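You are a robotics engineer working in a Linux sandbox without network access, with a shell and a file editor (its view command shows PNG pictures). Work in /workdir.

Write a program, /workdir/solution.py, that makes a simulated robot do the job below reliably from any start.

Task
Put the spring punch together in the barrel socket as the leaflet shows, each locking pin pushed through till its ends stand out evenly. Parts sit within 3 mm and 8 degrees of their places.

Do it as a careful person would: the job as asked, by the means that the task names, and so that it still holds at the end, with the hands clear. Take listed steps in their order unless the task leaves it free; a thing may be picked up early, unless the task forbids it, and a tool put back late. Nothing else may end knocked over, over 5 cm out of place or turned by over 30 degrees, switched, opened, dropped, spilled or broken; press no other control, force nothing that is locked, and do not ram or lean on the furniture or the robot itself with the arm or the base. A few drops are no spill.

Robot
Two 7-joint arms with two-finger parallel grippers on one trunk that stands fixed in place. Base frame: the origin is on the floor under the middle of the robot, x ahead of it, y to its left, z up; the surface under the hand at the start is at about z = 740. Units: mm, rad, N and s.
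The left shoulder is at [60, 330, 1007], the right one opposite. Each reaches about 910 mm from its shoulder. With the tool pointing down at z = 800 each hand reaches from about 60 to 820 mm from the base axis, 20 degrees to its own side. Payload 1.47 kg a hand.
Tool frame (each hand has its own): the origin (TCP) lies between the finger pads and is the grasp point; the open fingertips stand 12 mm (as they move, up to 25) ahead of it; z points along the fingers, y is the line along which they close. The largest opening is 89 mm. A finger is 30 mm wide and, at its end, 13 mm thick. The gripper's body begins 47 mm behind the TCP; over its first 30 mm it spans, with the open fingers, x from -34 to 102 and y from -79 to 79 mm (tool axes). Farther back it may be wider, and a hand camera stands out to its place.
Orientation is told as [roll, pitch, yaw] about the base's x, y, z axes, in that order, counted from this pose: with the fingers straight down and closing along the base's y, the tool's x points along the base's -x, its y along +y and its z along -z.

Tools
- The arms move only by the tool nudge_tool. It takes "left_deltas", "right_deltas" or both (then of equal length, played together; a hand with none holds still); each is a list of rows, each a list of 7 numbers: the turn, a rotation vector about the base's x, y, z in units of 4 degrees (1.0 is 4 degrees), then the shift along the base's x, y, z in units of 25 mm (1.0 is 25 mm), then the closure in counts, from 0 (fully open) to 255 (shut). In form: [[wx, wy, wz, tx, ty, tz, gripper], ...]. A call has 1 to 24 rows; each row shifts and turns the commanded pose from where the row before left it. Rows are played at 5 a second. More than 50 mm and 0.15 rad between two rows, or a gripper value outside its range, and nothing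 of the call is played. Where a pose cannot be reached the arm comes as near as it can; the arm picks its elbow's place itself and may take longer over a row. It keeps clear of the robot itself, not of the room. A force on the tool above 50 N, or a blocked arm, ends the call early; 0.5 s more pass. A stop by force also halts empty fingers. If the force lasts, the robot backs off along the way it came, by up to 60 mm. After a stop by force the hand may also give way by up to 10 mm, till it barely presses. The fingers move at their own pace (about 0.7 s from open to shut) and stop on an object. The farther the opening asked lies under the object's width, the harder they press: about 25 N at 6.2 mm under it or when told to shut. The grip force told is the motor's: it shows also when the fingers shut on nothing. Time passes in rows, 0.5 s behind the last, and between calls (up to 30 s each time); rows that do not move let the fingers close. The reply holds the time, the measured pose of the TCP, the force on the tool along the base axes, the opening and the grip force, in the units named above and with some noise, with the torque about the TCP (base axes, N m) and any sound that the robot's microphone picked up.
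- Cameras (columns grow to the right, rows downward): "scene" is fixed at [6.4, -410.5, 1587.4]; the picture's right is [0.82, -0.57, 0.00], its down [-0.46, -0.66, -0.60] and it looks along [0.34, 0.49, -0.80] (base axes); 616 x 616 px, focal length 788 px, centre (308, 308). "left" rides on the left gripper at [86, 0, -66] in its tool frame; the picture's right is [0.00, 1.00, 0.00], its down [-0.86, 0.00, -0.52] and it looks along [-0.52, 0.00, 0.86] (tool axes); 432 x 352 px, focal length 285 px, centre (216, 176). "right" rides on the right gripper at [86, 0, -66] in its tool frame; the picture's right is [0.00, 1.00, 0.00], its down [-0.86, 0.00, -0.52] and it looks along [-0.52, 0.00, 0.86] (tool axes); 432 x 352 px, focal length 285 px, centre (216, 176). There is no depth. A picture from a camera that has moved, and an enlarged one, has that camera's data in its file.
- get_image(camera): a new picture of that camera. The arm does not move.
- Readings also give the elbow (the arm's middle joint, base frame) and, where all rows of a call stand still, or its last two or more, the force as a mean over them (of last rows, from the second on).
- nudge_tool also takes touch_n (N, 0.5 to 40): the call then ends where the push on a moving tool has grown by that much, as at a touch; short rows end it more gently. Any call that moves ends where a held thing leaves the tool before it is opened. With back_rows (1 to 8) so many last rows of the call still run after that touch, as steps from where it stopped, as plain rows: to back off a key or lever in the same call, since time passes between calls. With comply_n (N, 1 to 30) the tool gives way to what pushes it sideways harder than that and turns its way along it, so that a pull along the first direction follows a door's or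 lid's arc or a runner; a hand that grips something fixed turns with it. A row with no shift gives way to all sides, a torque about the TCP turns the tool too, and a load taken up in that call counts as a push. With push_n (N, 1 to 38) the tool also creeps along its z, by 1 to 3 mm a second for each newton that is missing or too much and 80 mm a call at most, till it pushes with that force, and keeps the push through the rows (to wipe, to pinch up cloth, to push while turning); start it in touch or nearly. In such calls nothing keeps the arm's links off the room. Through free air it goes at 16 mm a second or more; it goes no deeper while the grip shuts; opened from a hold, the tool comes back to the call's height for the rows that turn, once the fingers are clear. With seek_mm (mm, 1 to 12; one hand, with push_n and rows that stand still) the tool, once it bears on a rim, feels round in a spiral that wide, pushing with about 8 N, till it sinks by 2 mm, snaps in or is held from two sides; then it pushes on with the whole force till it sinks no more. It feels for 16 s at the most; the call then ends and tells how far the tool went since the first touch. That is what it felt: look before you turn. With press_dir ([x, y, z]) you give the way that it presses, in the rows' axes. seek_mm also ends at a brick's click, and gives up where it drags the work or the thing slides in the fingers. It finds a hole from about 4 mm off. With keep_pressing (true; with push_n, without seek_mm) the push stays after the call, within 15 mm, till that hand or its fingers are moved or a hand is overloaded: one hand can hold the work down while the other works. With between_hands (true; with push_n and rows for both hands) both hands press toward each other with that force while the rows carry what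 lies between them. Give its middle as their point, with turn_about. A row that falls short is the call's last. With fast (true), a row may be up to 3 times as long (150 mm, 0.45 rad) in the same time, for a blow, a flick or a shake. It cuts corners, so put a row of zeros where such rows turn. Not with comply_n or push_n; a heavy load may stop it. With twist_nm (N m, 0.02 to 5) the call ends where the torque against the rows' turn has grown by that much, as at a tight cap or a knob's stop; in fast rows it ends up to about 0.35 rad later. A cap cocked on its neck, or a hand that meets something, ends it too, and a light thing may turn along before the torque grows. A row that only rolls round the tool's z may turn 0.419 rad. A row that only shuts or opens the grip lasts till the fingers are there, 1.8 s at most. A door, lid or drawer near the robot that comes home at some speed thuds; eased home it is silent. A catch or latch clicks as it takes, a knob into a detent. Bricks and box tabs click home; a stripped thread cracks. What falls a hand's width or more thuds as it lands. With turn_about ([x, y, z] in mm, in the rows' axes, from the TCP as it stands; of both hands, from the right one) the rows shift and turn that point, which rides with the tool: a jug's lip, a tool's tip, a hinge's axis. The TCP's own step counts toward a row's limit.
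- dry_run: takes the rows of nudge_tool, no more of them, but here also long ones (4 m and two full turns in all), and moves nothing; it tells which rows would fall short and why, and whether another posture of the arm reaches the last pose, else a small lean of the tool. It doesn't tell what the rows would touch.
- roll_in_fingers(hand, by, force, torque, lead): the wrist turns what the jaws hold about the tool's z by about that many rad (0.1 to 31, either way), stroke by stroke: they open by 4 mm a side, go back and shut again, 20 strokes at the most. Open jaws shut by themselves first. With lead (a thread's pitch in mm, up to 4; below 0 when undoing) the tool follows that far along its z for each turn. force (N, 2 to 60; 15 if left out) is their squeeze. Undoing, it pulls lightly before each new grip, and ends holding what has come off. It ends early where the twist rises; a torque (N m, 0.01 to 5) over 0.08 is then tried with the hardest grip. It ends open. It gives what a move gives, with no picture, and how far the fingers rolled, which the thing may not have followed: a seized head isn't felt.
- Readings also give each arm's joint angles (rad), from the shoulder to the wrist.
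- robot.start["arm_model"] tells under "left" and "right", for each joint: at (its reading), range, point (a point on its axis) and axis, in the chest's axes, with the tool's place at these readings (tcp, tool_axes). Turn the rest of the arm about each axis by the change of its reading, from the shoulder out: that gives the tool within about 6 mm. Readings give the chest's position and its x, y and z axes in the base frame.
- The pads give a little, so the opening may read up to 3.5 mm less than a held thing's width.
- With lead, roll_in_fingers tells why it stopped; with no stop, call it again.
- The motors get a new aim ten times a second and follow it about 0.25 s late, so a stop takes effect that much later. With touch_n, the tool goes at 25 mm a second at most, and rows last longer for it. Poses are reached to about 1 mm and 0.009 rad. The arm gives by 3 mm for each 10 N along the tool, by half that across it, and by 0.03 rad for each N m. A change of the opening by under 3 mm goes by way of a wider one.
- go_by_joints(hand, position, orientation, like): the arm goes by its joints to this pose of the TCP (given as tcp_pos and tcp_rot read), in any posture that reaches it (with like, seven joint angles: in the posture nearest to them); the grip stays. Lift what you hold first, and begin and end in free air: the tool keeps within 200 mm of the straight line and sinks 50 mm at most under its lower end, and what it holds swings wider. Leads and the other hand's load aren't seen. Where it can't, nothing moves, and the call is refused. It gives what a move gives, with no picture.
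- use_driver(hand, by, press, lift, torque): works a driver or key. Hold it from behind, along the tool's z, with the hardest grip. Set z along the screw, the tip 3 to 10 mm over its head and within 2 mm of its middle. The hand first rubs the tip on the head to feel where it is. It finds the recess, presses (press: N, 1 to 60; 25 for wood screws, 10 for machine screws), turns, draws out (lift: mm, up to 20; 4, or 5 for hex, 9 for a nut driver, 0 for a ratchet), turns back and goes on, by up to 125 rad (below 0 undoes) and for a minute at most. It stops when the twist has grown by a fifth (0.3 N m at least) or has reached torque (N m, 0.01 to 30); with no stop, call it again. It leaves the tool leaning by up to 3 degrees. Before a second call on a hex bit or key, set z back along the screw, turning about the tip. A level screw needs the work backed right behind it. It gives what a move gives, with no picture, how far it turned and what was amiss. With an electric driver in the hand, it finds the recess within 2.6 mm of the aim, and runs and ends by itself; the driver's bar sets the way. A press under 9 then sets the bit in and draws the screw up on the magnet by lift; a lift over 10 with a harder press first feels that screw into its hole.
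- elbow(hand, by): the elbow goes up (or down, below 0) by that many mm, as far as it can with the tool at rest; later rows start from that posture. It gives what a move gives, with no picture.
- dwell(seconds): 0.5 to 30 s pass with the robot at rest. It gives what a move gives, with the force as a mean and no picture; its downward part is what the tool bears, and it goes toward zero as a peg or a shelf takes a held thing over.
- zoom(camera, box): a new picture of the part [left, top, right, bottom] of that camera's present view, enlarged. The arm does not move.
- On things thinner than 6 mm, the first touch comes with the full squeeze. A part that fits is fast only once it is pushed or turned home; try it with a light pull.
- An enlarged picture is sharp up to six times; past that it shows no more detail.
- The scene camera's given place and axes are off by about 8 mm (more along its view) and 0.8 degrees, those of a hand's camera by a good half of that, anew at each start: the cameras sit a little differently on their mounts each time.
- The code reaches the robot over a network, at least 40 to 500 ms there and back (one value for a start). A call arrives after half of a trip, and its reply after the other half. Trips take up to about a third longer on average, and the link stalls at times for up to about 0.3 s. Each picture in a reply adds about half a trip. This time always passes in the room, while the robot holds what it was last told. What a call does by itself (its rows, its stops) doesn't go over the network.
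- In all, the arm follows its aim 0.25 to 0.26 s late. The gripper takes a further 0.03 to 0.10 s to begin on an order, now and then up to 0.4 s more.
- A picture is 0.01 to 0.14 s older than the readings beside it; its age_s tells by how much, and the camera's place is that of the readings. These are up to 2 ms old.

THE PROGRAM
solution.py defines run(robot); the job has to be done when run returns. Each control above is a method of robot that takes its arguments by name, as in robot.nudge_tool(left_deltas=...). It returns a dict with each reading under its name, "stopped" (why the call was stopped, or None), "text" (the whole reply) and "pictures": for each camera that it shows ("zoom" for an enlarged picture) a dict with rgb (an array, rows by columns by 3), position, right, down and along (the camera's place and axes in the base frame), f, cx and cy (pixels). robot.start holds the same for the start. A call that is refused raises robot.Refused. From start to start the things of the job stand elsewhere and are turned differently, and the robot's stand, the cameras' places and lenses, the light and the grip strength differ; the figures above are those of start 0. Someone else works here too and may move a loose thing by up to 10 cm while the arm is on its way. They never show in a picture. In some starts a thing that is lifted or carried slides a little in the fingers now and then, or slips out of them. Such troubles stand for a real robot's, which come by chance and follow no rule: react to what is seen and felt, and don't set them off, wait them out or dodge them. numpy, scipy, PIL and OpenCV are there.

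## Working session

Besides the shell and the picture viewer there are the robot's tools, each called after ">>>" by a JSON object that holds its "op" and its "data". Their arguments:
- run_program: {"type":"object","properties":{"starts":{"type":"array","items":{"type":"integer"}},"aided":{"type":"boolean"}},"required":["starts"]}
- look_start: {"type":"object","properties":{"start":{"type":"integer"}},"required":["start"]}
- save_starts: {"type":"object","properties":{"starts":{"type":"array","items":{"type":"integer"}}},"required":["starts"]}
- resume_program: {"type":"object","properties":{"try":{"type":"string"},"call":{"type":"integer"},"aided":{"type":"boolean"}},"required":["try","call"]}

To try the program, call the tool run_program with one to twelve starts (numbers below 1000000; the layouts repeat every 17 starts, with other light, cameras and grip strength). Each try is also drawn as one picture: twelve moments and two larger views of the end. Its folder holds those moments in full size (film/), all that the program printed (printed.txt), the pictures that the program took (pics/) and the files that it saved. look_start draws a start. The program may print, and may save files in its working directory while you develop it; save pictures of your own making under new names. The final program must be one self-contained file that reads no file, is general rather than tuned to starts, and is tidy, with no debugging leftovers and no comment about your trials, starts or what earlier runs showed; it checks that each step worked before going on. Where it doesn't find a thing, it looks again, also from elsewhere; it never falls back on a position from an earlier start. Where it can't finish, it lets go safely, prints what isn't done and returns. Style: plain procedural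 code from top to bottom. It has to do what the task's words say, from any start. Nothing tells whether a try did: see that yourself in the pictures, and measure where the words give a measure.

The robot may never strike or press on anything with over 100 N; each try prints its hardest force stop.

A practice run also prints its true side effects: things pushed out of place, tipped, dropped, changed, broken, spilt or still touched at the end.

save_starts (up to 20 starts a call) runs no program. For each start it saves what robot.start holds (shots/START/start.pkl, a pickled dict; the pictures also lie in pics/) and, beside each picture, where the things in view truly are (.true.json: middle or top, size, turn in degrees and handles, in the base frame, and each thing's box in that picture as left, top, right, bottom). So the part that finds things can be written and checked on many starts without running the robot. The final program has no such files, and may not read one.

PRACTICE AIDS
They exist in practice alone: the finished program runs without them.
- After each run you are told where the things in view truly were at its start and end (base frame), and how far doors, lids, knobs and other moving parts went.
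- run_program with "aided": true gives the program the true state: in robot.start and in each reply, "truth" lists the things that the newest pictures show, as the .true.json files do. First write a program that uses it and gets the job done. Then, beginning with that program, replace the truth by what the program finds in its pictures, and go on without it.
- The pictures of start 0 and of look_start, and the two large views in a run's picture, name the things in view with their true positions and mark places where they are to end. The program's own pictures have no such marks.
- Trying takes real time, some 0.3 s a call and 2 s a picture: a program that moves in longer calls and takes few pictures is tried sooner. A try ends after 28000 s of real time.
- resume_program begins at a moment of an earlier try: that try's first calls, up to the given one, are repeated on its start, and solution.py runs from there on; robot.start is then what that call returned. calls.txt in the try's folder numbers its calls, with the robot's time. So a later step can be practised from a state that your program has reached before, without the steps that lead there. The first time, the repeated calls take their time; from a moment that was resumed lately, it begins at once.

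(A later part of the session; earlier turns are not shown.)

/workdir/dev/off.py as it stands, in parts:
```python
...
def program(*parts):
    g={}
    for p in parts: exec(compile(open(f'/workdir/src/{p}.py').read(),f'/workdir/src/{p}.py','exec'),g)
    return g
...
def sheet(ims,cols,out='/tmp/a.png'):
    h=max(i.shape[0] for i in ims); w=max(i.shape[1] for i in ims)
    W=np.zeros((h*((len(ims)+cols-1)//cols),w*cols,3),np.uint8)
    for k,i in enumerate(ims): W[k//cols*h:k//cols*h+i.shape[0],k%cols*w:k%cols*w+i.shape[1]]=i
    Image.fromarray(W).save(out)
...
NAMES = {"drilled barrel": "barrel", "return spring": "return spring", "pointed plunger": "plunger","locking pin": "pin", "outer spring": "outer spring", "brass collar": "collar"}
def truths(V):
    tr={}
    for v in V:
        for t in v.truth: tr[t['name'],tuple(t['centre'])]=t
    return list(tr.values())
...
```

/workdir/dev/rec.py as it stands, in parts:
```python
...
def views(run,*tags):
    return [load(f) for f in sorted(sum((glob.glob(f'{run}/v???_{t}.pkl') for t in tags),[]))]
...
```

```bash
cd /workdir; for s in 170 171 174 177 180 182; do echo "#### $s"; grep -v "touch\|calibrate" runs/023_start$s/log.txt | cut -c1-190 | sed -n '/DROP return/,$p' | grep -v "stock \(plunger\|collar\|outer\|pin\|done\)\|in place\|bore light\|==" | head -24; done
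```

```text
#### 170
[213 t322 v44]    DROP return spring [372.7 162.1 909.1]
[214 t324 v44] SETBACK dropped on purpose: return spring | play < travel < go_before < fit_upright < do_step
[264 t384 v57]    stock return spring at [323.4 -45.4 772. ] err [  -0.6 -205.4   18. ] tilt 0/115 0.17
[273 t418 v60]    examine FAILED return spring at [323.4 -45.4 772. ] err [  -0.6 -205.4   18. ] tilt 0/115 [0.0] 0.6
[273 t418 v60] SETBACK the return spring is not where it seemed to be | examine < take < fit_upright < do_step
[322 t480 v73]    stock return spring at [312.4  31.3 778. ] err [ -11.6 -128.7   24. ] tilt 0/115 0.32
[331 t509 v76]    examine FAILED return spring at [312.4  31.3 778. ] err [ -11.6 -128.7   24. ] tilt 0/115 [0.0] 0.6
[331 t509 v76] SETBACK the return spring is not where it seemed to be | examine < take < fit_upright < do_step
[380 t577 v89]    stock return spring at [314.3  35.3 769.9] err [  -9.7 -124.7   15.9] tilt 2/115 0.65
[389 t618 v92]    examine FAILED return spring at [314.3  35.3 769.9] err [  -9.7 -124.7   15.9] tilt 2/115 [0.0] 0.6
[389 t618 v92] SETBACK the return spring is not where it seemed to be | examine < take < fit_upright < do_step
[438 t681 v105]    stock return spring at [ 287.7 -151.8  753. ] err [ -36.3 -311.8   -1. ] tilt 90/115 yaw err -89.1 0.09
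[447 t715 v108]    examine FAILED return spring at [ 287.7 -151.8  753. ] err [ -36.3 -311.8   -1. ] tilt 90/115 yaw err -89.1 [0.03] 0.6
[447 t715 v108] SETBACK the return spring is not where it seemed to be | examine < take < fit_upright < do_step
[467 t743 v112]    STOP stopped in row 5 (left hand): the arm was blocked; the commanded pose is now the measured one
[467 t745 v112] SETBACK stopped in row 5 (left hand): the arm was blocked; the commanded pose is now the measured one | play < play < travel < look < overview < survey < do_step
[516 t809 v125]    stock return spring at [ 288.  -168.5  753. ] err [ -36.  -328.5   -1. ] tilt 90/115 yaw err -81.7 0.08
[525 t840 v128]    examine FAILED return spring at [ 288.  -168.5  753. ] err [ -36.  -328.5   -1. ] tilt 90/115 yaw err -81.7 [0.02] 0.6
[525 t840 v128] SETBACK the return spring is not where it seemed to be | examine < take < fit_upright < do_step
[574 t901 v141]    stock return spring at [310.8 -51.6 778. ] err [ -13.2 -211.6   24. ] tilt 0/115 0.18
[583 t930 v144]    examine FAILED return spring at [310.8 -51.6 778. ] err [ -13.2 -211.6   24. ] tilt 0/115 [0.0] 0.6
[583 t930 v144] SETBACK the return spring is not where it seemed to be | examine < take < fit_upright < do_step
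[586 t936 v144] end cpu 172
#### 171
[223 t381 v46]    DROP return spring [301.8 -27.1 934.8]
[224 t383 v46] SETBACK dropped on purpose: return spring | play < travel < go_before < fit_upright < do_step
[274 t453 v59]    stock return spring at [298.2  -0.1 764. ] err [ 0.2 -0.1  0. ] tilt 0/0 0.43
[285 t490 v62]    examine return spring at [298.6  -1.  764. ] err [ 0.6 -1.   0. ] tilt 0/0 0.48
[294 t506 v63]    last look right return spring at [297.5   0.5 764. ] err [-0.5  0.5  0. ] tilt 0/0 0.49
[298 t511 v64]    last look right return spring at [298.4  -0.2 764. ] err [ 0.4 -0.2  0. ] tilt 0/0 0.15
[311 t528 v64] SETBACK the fingers came down on something at the return spring | pick_up < take < fit_upright < do_step
[362 t606 v77]    stock return spring at [299.   -1.7 764. ] err [ 1.  -1.7  0. ] tilt 0/0 0.44
[372 t644 v80]    examine return spring at [298.5   0.  764. ] err [0.5 0.  0. ] tilt 0/0 0.4
[381 t662 v81]    last look right return spring at [298.5  -0.  764. ] err [ 0.5 -0.   0. ] tilt 0/0 0.51
[388 t672 v81] SETBACK the fingers came down on something at the return spring | pick_up < take < fit_upright < do_step
[439 t745 v94]    stock return spring at [299.   -1.3 764. ] err [ 1.  -1.3  0. ] tilt 0/0 0.42
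[448 t780 v97]    examine return spring at [297.6  -0.1 764. ] err [-0.4 -0.1  0. ] tilt 0/0 0.34
[457 t794 v98]    last_look FAILED return spring at [297.6  -0.1 764. ] err [-0.4 -0.1  0. ] tilt 0/0 [0.34] 0.12
[457 t794 v98] SETBACK the return spring is no longer where it was | last_look < pick_up < take < fit_upright < do_step
[507 t867 v111]    stock return spring at [298.6   0.1 764. ] err [0.6 0.1 0. ] tilt 0/0 0.48
[518 t901 v114]    examine return spring at [298.2  -0.4 764. ] err [ 0.2 -0.4  0. ] tilt 0/0 0.48
[527 t917 v115]    last_look FAILED return spring at [298.2  -0.4 764. ] err [ 0.2 -0.4  0. ] tilt 0/0 [0.48] 0.02
[527 t917 v115] SETBACK the return spring is no longer where it was | last_look < pick_up < take < fit_upright < do_step
[548 t948 v119]    STOP stopped in row 5 (left hand): the arm was blocked; the commanded pose is now the measured one
[548 t950 v119] SETBACK stopped in row 5 (left hand): the arm was blocked; the commanded pose is now the measured one | play < play < travel < look < overview < survey < do_step
[597 t1017 v132]    stock return spring at [298.1  -0.5 764. ] err [ 0.1 -0.5  0. ] tilt 0/0 0.48
[608 t1058 v135]    examine return spring at [298.2  -0.4 764. ] err [ 0.2 -0.4  0. ] tilt 0/0 0.47
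[617 t1073 v136]    last_look FAILED return spring at [298.2  -0.4 764. ] err [ 0.2 -0.4  0. ] tilt 0/0 [0.47] 0.13
#### 174
[185 t303 v42]    DROP return spring [309.8  14.4 935.8]
[186 t305 v42] SETBACK dropped on purpose: return spring | play < travel < go_before < fit_upright < do_step
[236 t366 v55]    stock return spring at [322.6  34.7 778. ] err [-67.4 -70.3  33. ] tilt 0/90 0.34
[245 t398 v58]    examine FAILED return spring at [322.6  34.7 778. ] err [-67.4 -70.3  33. ] tilt 0/90 [0.0] 0.58
[245 t398 v58] SETBACK the return spring is not where it seemed to be | examine < take < fit_upright < do_step
[294 t461 v71]    stock return spring at [311.3 -52.  778. ] err [ -78.7 -157.    33. ] tilt 0/90 0.38
[303 t488 v74]    examine FAILED return spring at [311.3 -52.  778. ] err [ -78.7 -157.    33. ] tilt 0/90 [0.0] 0.58
[303 t488 v74] SETBACK the return spring is not where it seemed to be | examine < take < fit_upright < do_step
[352 t556 v87]    stock return spring at [311.   34.6 784.2] err [-79.  -70.4  39.2] tilt 1/90 0.57
[361 t586 v90]    examine FAILED return spring at [311.   34.6 784.2] err [-79.  -70.4  39.2] tilt 1/90 [0.0] 0.58
[361 t586 v90] SETBACK the return spring is not where it seemed to be | examine < take < fit_upright < do_step
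[410 t648 v103]    stock return spring at [321.6 -50.6 778. ] err [ -68.4 -155.6   33. ] tilt 0/90 0.25
[419 t683 v106]    examine FAILED return spring at [321.6 -50.6 778. ] err [ -68.4 -155.6   33. ] tilt 0/90 [0.0] 0.58
[419 t683 v106] SETBACK the return spring is not where it seemed to be | examine < take < fit_upright < do_step
[439 t711 v110]    STOP stopped in row 5 (left hand): the arm was blocked; the commanded pose is now the measured one
[439 t713 v110] SETBACK stopped in row 5 (left hand): the arm was blocked; the commanded pose is now the measured one | play < play < travel < look < overview < survey < do_step
[488 t779 v123]    stock return spring at [310.5  33.9 778. ] err [-79.5 -71.1  33. ] tilt 0/90 0.30
[497 t818 v126]    examine FAILED return spring at [310.5  33.9 778. ] err [-79.5 -71.1  33. ] tilt 0/90 [0.0] 0.58
[497 t818 v126] SETBACK the return spring is not where it seemed to be | examine < take < fit_upright < do_step
[546 t881 v139]    stock return spring at [312.7 -53.7 760.7] err [ -77.3 -158.7   15.7] tilt 7/90 0.56
[555 t917 v142]    examine FAILED return spring at [312.7 -53.7 760.7] err [ -77.3 -158.7   15.7] tilt 7/90 [0.0] 0.58
[555 t917 v142] SETBACK the return spring is not where it seemed to be | examine < take < fit_upright < do_step
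[558 t925 v142] end cpu 179
#### 177
[342 t538 v67]    DROP return spring [364.2 163.9 908.6]
[343 t541 v67] SETBACK dropped on purpose: return spring | play < travel < go_before < fit_upright < do_step
[393 t610 v80]    stock return spring at [ 311.1 -102.5  778. ] err [   8.1 -228.5   33. ] tilt 0/90 0.51
[402 t642 v83]    examine FAILED return spring at [ 311.1 -102.5  778. ] err [   8.1 -228.5   33. ] tilt 0/90 [0.0] 0.56
[402 t642 v83] SETBACK the return spring is not where it seemed to be | examine < take < fit_upright < do_step
[451 t707 v96]    stock return spring at [313.2 -15.8 778. ] err [  10.2 -141.8   33. ] tilt 0/90 0.72
[460 t737 v99]    examine FAILED return spring at [313.2 -15.8 778. ] err [  10.2 -141.8   33. ] tilt 0/90 [0.0] 0.56
[460 t737 v99] SETBACK the return spring is not where it seemed to be | examine < take < fit_upright < do_step
[509 t808 v112]    stock return spring at [ 310.9 -102.   767.1] err [   7.9 -228.    22.1] tilt 11/90 0.70
[518 t844 v115]    examine FAILED return spring at [ 310.9 -102.   767.1] err [   7.9 -228.    22.1] tilt 11/90 [0.01] 0.56
[518 t844 v115] SETBACK the return spring is not where it seemed to be | examine < take < fit_upright < do_step
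[567 t910 v128]    stock return spring at [ 312.2 -101.2  778. ] err [   9.2 -227.2   33. ] tilt 0/90 0.62
[576 t951 v131]    examine FAILED return spring at [ 312.2 -101.2  778. ] err [   9.2 -227.2   33. ] tilt 0/90 [0.0] 0.56
[576 t951 v131] SETBACK the return spring is not where it seemed to be | examine < take < fit_upright < do_step
[625 t1017 v144]    stock return spring at [313.6 -16.5 761.2] err [  10.6 -142.5   16.2] tilt 6/90 0.70
[634 t1047 v147]    examine FAILED return spring at [313.6 -16.5 761.2] err [  10.6 -142.5   16.2] tilt 6/90 [0.0] 0.56
[634 t1047 v147] SETBACK the return spring is not where it seemed to be | examine < take < fit_upright < do_step
[683 t1111 v160]    stock return spring at [325.3 -99.7 772. ] err [  22.3 -225.7   27. ] tilt 0/90 0.47
[692 t1153 v163]    examine FAILED return spring at [325.3 -99.7 772. ] err [  22.3 -225.7   27. ] tilt 0/90 [0.0] 0.56
[692 t1153 v163] SETBACK the return spring is not where it seemed to be | examine < take < fit_upright < do_step
[741 t1217 v176]    stock return spring at [314.1 -16.2 768.9] err [  11.1 -142.2   23.9] tilt 3/90 0.67
[750 t1254 v179]    examine FAILED return spring at [314.1 -16.2 768.9] err [  11.1 -142.2   23.9] tilt 3/90 [0.0] 0.56
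[750 t1254 v179] SETBACK the return spring is not where it seemed to be | examine < take < fit_upright < do_step
[753 t1260 v179] end cpu 227
#### 180
[189 t354 v42]    DROP return spring [375.7  69.5 934.3]
[190 t356 v42] SETBACK dropped on purpose: return spring | play < travel < go_before < fit_upright < do_step
[240 t437 v55]    stock return spring at [395.1  68.3 755.4] err [ 3.1  0.3 -5.6] tilt 86/90 yaw err 178.6 0.33
[249 t470 v58]    examine return spring at [391.   69.2 758.4] err [-1.   1.2 -2.6] tilt 89/90 yaw err 178.3 0.14
[249 t470 v58] SETBACK no way to take the return spring | move_aside < take < fit_upright < do_step
[298 t553 v71]    stock return spring at [395.1  68.2 752.4] err [ 3.1  0.2 -8.6] tilt 87/90 yaw err 179.9 0.27
[307 t586 v74]    examine return spring at [391.7  67.7 754.8] err [-0.3 -0.3 -6.2] tilt 89/90 yaw err 177.6 0.18
[307 t586 v74] SETBACK no way to take the return spring | move_aside < take < fit_upright < do_step
[356 t665 v87]    stock return spring at [313.5 -65.9 778. ] err [ -78.5 -133.9   17. ] tilt 0/90 0.38
[365 t704 v90]    examine FAILED return spring at [313.5 -65.9 778. ] err [ -78.5 -133.9   17. ] tilt 0/90 [0.0] 0.61
[365 t704 v90] SETBACK the return spring is not where it seemed to be | examine < take < fit_upright < do_step
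[414 t783 v103]    stock return spring at [395.7  68.8 756.2] err [ 3.7  0.8 -4.8] tilt 87/90 yaw err -179.3 0.34
[423 t816 v106]    examine return spring at [392.5  67.8 757. ] err [ 0.5 -0.2 -4. ] tilt 89/90 yaw err 179.2 0.22
[423 t816 v106] SETBACK no way to take the return spring | move_aside < take < fit_upright < do_step
[443 t853 v110]    STOP stopped in row 5 (left hand): the arm was blocked; the commanded pose is now the measured one
[443 t856 v110] SETBACK stopped in row 5 (left hand): the arm was blocked; the commanded pose is now the measured one | play < play < travel < look < overview < survey < do_step
[492 t932 v123]    stock return spring at [395.2  68.6 755.2] err [ 3.2  0.6 -5.8] tilt 87/90 yaw err 179.6 0.30
[501 t970 v126]    examine return spring at [393.8  67.7 756.1] err [ 1.8 -0.3 -4.9] tilt 87/90 yaw err 178.7 0.18
[501 t970 v126] SETBACK no way to take the return spring | move_aside < take < fit_upright < do_step
[550 t1048 v139]    stock return spring at [394.   68.9 754.8] err [ 2.   0.9 -6.2] tilt 87/90 yaw err 179.7 0.37
[559 t1080 v142]    examine return spring at [392.4  67.9 755.8] err [ 0.4 -0.1 -5.2] tilt 90/90 yaw err 175.8 0.22
[559 t1080 v142] SETBACK no way to take the return spring | move_aside < take < fit_upright < do_step
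[562 t1089 v142] end cpu 164
#### 182
[241 t357 v56]    DROP return spring [328.9  12.2 933.7]
[242 t359 v56] SETBACK dropped on purpose: return spring | play < travel < go_before < fit_upright < do_step
[292 t422 v69]    stock return spring at [361.9  56.7 768. ] err [ 11.9   5.7 -46. ] tilt 0/0 0.43
[301 t449 v72]    examine FAILED return spring at [361.9  56.7 768. ] err [ 11.9   5.7 -46. ] tilt 0/0 [0.0] 0.61
[301 t449 v72] SETBACK the return spring is not where it seemed to be | examine < take < fit_upright < do_step
[350 t509 v85]    stock return spring at [315.5 -52.1 760.6] err [ -34.5 -103.1  -53.4] tilt 7/0 0.34
[359 t543 v88]    examine FAILED return spring at [315.5 -52.1 760.6] err [ -34.5 -103.1  -53.4] tilt 7/0 [0.0] 0.61
[359 t543 v88] SETBACK the return spring is not where it seemed to be | examine < take < fit_upright < do_step
[408 t607 v101]    stock return spring at [350.1  50.  803.1] err [  0.1  -1.  -10.9] tilt 3/0 0.42
[418 t650 v104]    examine return spring at [349.9  51.3 801.1] err [ -0.1   0.3 -12.9] tilt 1/0 0.42
[428 t671 v105]    last look left return spring at [349.   48.6 801.1] err [ -1.   -2.4 -12.9] tilt 1/0 0.52
[432 t675 v106]    last_look FAILED return spring at [349.   48.6 801.1] err [ -1.   -2.4 -12.9] tilt 1/0 [0.42] 0.0
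[432 t675 v106] SETBACK the return spring is no longer where it was | last_look < pick_up < take < fit_upright < do_step
[482 t737 v119]    stock return spring at [314.5  29.3 778. ] err [-35.5 -21.7 -36. ] tilt 0/0 0.34
[491 t770 v122]    examine FAILED return spring at [314.5  29.3 778. ] err [-35.5 -21.7 -36. ] tilt 0/0 [0.0] 0.0
[491 t770 v122] SETBACK the return spring is not where it seemed to be | examine < take < fit_upright < do_step
[540 t830 v135]    stock return spring at [349.7  50.4 804.9] err [-0.3 -0.6 -9.1] tilt 1/0 0.61
[550 t874 v138]    examine return spring at [349.9  51.3 800.2] err [ -0.1   0.3 -13.8] tilt 1/0 0.44
[560 t894 v139]    last look left return spring at [348.4  48.  800.2] err [ -1.6  -3.  -13.8] tilt 1/0 0.51
[564 t898 v140]    last_look FAILED return spring at [348.4  48.  800.2] err [ -1.6  -3.  -13.8] tilt 1/0 [0.44] 0.0
[564 t898 v140] SETBACK the return spring is no longer where it was | last_look < pick_up < take < fit_upright < do_step
[614 t964 v153]    stock return spring at [323.3 -52.1 778. ] err [ -26.7 -103.1  -36. ] tilt 0/0 0.12
[623 t992 v156]    examine FAILED return spring at [323.3 -52.1 778. ] err [ -26.7 -103.1  -36. ] tilt 0/0 [0.0] 0.0
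[623 t992 v156] SETBACK the return spring is not where it seemed to be | examine < take < fit_upright < do_step
```

```bash
cd /workdir && cat dev/stock.py dev/show.py dev/off.py dev/rec.py dev/ed.py; ls dev
```

```text
"""replay get_bearings offline: ./py dev/stock.py runs..."""
from off import *
import time,resource
def rss(): return resource.getrusage(resource.RUSAGE_SELF).ru_maxrss//1024
def replay(run):
    g=program(*'a_head b_motion c_cam d_fit d_stock e_act f_fit g_run'.split()); cell=g['cell']
    t0=time.process_time(); cell.bench=740.; cell.fixtures={}; cell.fitted=[]; cell.missed=[]; cell.mount={h:np.zeros(6) for h in g['HANDS']}
    near=views(run,'getbearings'); first=near[0].file
    far=[v for v in views(run,'overview') if v.file<first][-12:]
    tr=truths(far); cell.corner=far[-1].corner
    for v in far: g['develop'](v)
    o=run[5:]+' rss %d'%rss()
    g['find_bench'](far); f=g['find_fixture'](far,g['socket_outline'],'green',8,116,60); g['note_socket'](f[0],g['azimuth'](f[1])%np.pi)
    for h in g['HANDS']: g['calibrate']([v for v in far if v.hand==h],0,(12,8,5))
    o+=' %d'%rss()
    g['take_stock'](far); o+=' %d'%rss()
    cell.mount={h:np.zeros(6) for h in g['HANDS']}
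    for v in near: g['develop'](v)
    for h in g['HANDS'][::-1]: o+=' %.2f'%g['calibrate']([v for v in near if v.hand==h],4,(12,8,5,3))
    o+=' %.2f'%g['calibrate'](near,2,(2.5,1.5)); o+=' %s %.2f'%(cell.socket[:2].round(1),np.degrees(cell.line))+' rss %d'%rss()
    S=[]; inner=g['find_part']
    def fp(V,k):
        p=inner(V,k); S.append(p and g['seen'](p,V)); return p
    g['find_part']=fp; g['take_stock'](far)
    o+=' | '+' '.join('%s %.0f/%.2f'%(p.kind[:3],np.linalg.norm(versus(p,tr)[0]),sc) for p,sc in zip(cell.loose,[x for x in S if x is not None]))
    print(o,len(cell.fixtures),'%.0fs rss %d'%(time.process_time()-t0,rss()),flush=True)
if __name__=='__main__':
    for run in sys.argv[1:]: replay(run)
"""show.py out cols scale gamma pkl..."""
import sys,pickle,cv2,numpy as np
from PIL import Image, ImageDraw
out=sys.argv[1]; cols=int(sys.argv[2]); sc=float(sys.argv[3]); g=float(sys.argv[4]); fs=sys.argv[5:]
ims=[]
for f in fs:
    d=pickle.load(open(f,'rb')); im=d['rgb'] if d['rgb'].ndim==3 else cv2.imdecode(d['rgb'],1)
    im=((im/255.)**g*255).astype(np.uint8)
    i=Image.fromarray(im); i=i.resize((int(i.width*sc),int(i.height*sc)),Image.LANCZOS)
    ImageDraw.Draw(i).text((3,3),f.split('/')[-2][4:]+' '+f.split('/')[-1][:-4],fill=(255,255,0)); ims.append(i)
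w=max(i.width for i in ims); h=max(i.height for i in ims)
W=Image.new('RGB',(w*cols,h*((len(ims)+cols-1)//cols)))
for k,i in enumerate(ims): W.paste(i,((k%cols)*w,(k//cols)*h))
W.save(out); print(W.size)
"""load the program's parts offline"""
import sys; sys.path.insert(0,'/workdir/dev')
from rec import *
def program(*parts):
    g={}
    for p in parts: exec(compile(open(f'/workdir/src/{p}.py').read(),f'/workdir/src/{p}.py','exec'),g)
    return g
from PIL import Image, ImageDraw
def overlay(g,view,outlines,scale=1,gamma=0.8,text=''):
    im=cv2.resize(((view.rgb/255.)**gamma*255).astype(np.uint8),None,fx=scale,fy=scale,interpolation=cv2.INTER_CUBIC)
    for o,col in zip(outlines,[(255,0,0),(0,255,0),(0,255,255),(255,0,255),(255,255,0)]*9):
        for e in o:
            for p in g['project'](view,e[1]):
                if np.all(np.abs(p)<3000): cv2.circle(im,(int(p[0]*scale*16-8),int(p[1]*scale*16-8)),14,col,-1,cv2.LINE_AA,4)
    cv2.putText(im,text or view.file[-38:-4],(3,12),0,0.4,(255,255,0),1)
    return im
def sheet(ims,cols,out='/tmp/a.png'):
    h=max(i.shape[0] for i in ims); w=max(i.shape[1] for i in ims)
    W=np.zeros((h*((len(ims)+cols-1)//cols),w*cols,3),np.uint8)
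    for k,i in enumerate(ims): W[k//cols*h:k//cols*h+i.shape[0],k%cols*w:k%cols*w+i.shape[1]]=i
    Image.fromarray(W).save(out)
CALS=pickle.load(open('/workdir/dev/cals.pkl','rb')) if os.path.exists('/workdir/dev/cals.pkl') else {}
def ready(g,V,cal=True):
    for v in V:
        run=os.path.dirname(v.file)
        v.place,v.axes=g['camera_pose'](v,CALS[run,v.hand][:6] if cal else np.zeros(6)); g['develop'](v)
    return V
def first_survey(run):
    return [v for v in views(run,'survey')][:8]
NAMES = {"drilled barrel": "barrel", "return spring": "return spring", "pointed plunger": "plunger","locking pin": "pin", "outer spring": "outer spring", "brass collar": "collar"}
def truths(V):
    tr={}
    for v in V:
        for t in v.truth: tr[t['name'],tuple(t['centre'])]=t
    return list(tr.values())
def versus(part,tr):
    c=[t for t in tr if NAMES.get(t['name'])==part.kind]
    if not c: return np.full(3,np.nan),None
    t=min(c,key=lambda t:np.linalg.norm(part.middle-t['centre']))
    return part.middle-t['centre'],t
"""offline access to recorded views"""
import pickle,glob,cv2,numpy as np,subprocess,os,sys
from types import SimpleNamespace as Record
np.set_printoptions(precision=2,suppress=True,linewidth=200)
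def load(f):
    d=pickle.load(open(f,'rb')); d['rgb']=cv2.imdecode(d['rgb'],1); d['file']=f
    return Record(**d)
def views(run,*tags):
    return [load(f) for f in sorted(sum((glob.glob(f'{run}/v???_{t}.pkl') for t in tags),[]))]
RUNS=sorted(glob.glob('/workdir/runs/017_start*')+glob.glob('/workdir/runs/018_start*'))
def sub(f,a,b,n=1):
    f='/workdir/src/'+f+'.py'; s=open(f).read(); assert s.count(a)==n,(f,a,s.count(a)); open(f,'w').write(s.replace(a,b))
def cut(f,start,end,b):
    f='/workdir/src/'+f+'.py'; s=open(f).read(); assert s.count(start)==1,(f,start); i=s.index(start); j=s.index(end,i+1) if end else len(s); open(f,'w').write(s[:i]+b+s[j:])
base.py
bore.py
cal1.py
cals.pkl
cals.py
e1.py
e10.py
e2.py
e3.py
e4.py
e5.py
e6.py
e7.py
e8.py
e9.py
ed.py
fake.py
grid.py
hy.py
hy2.py
lay.py
lying.py
lying2.py
mont.py
off.py
rec.py
show.py
stock.py
vis0.py
```

```bash
cd /workdir && cat > dev/where.py <<'E'
"""where.py kind run firstview... : crops of the overview pictures round the true place of a part"""
from off import *
g=program(*'a_head b_motion c_cam d_fit d_stock'.split())
kind=sys.argv[1]; ims=[]
for spec in sys.argv[2:]:
    run,n=spec.split(':'); n=int(n); run=glob.glob('/workdir/runs/*start'+run)[-1]
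    V=[v for v in views(run,'overview') if n-12<int(os.path.basename(v.file)[1:4])<=n]
    T=[t for t in truths(V) if NAMES.get(t['name'])==kind]
    print(spec,[(t['centre'],t['tilt'],t['yaw']) for t in T])
    if not T: continue
    c=np.array(T[0]['centre'],float)
    V=sorted(V,key=lambda v:np.linalg.norm(g['project'](v,c)-v.centre))[:8:2]
    for v in V:
        p=g['project'](v,c); im=cv2.getRectSubPix(v.rgb,(110,110),tuple(map(float,p)))
        im=cv2.resize(im,None,fx=4,fy=4,interpolation=cv2.INTER_CUBIC); cv2.putText(im,spec,(3,14),0,.5,(255,255,0),1); ims.append(im)
sheet(ims,4,'/workdir/pics/where.png')
E
./py dev/where.py "return spring" 170:57 171:59 174:55 180:55 182:69; grep -h "DROP return" -A12 runs/023_start17{3,5,6,8,9}/log.txt runs/023_start184/log.txt | grep "DROP\|return spring at" | cut -c1-170
```

```text
170:57 [([324.0, 160.0, 754.0], 115, -95.0)]
171:59 [([298.0, 0.0, 764.0], 0, -35.0)]
174:55 [([390.0, 105.0, 745.0], 90, -148.0)]
180:55 [([392.0, 68.0, 761.0], 90, -90.0)]
182:69 [([350.0, 51.0, 814.0], 0, -120.0)]
[207 t322 v43]    DROP return spring [393.8  42.4 883.7]
[215 t334 v44]   in place False return spring at [ 317.2 -109.7  778. ] err [ -57.8 -148.7   17. ] tilt 0/90 0.56 [0.56] off axis [0. 0. 0.]
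[258 t383 v56]    stock return spring at [375.2  37.1 765. ] err [ 0.2 -1.9  4. ] tilt 90/90 yaw err 179.5 0.27
[267 t413 v59]    examine return spring at [376.   39.4 760.9] err [ 1.   0.4 -0.1] tilt 89/90 yaw err -179.5 0.27
[344 t479 v68]    DROP return spring [429.9  75.6 933.8]
[352 t492 v69]   in place False return spring at [ 317.  -109.8  778. ] err [ -24.  -218.8   33. ] tilt 0/90 0.49 [0.49] off axis [0. 0. 0.]
[395 t541 v81]    stock return spring at [313.1 -70.4 778. ] err [ -27.9 -179.4   33. ] tilt 0/90 0.37
[404 t569 v84]    examine FAILED return spring at [313.1 -70.4 778. ] err [ -27.9 -179.4   33. ] tilt 0/90 [0.0] 0.61
[266 t496 v53]    DROP return spring [319.5  17.8 933.9]
[274 t511 v54]   in place False return spring at [317.2 -10.  778. ] err [-10.8 -69.   14. ] tilt 0/0 0.48 [0.48] off axis [0. 0. 0.]
[317 t577 v66]    stock return spring at [328.5  59.1 764. ] err [0.5 0.1 0. ] tilt 0/0 0.52
[326 t610 v69]    examine return spring at [327.2  59.8 764. ] err [-0.8  0.8  0. ] tilt 0/0 0.37
[184 t275 v42]    DROP return spring [362.1 110.7 880.9]
[192 t288 v43]   in place False return spring at [ 317.4 -109.9  778. ] err [ -72.6 -217.9   17. ] tilt 0/90 0.49 [0.49] off axis [0. 0. 0.]
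[235 t339 v55]    stock return spring at [400.1 106.8 764. ] err [10.1 -1.2  3. ] tilt 0/90 0.21
[244 t371 v58]    examine FAILED return spring at [400.1 106.8 764. ] err [10.1 -1.2  3. ] tilt 0/90 [0.0] 0.58
[192 t281 v44]    DROP return spring [332.9  -9.7 935.7]
[200 t294 v45]   in place False return spring at [ 317.2 -109.6  778. ] err [ -45.8 -156.6   17. ] tilt 0/90 0.56 [0.56] off axis [0. 0. 0.]
[243 t342 v57]    stock return spring at [311.6 -65.4 778. ] err [ -51.4 -112.4   17. ] tilt 0/90 0.30
[255 t374 v60]    examine FAILED return spring at [311.6 -65.4 778. ] err [ -51.4 -112.4   17. ] tilt 0/90 [0.0] 0.54
[285 t472 v58]    DROP return spring [584.   64.3 933.2]
[294 t490 v59]   in place False return spring at [567.3  39.9 778. ] err [-38.7 -54.1  14. ] tilt 0/0 0.54 [0.54] off axis [0. 0. 0.]
[333 t540 v71]    stock return spring at [605.3  93.8 764. ] err [-0.7 -0.2  0. ] tilt 0/0 0.38
[343 t582 v74]    examine return spring at [605.9  94.8 764. ] err [-0.1  0.8  0. ] tilt 0/0 0.2
```

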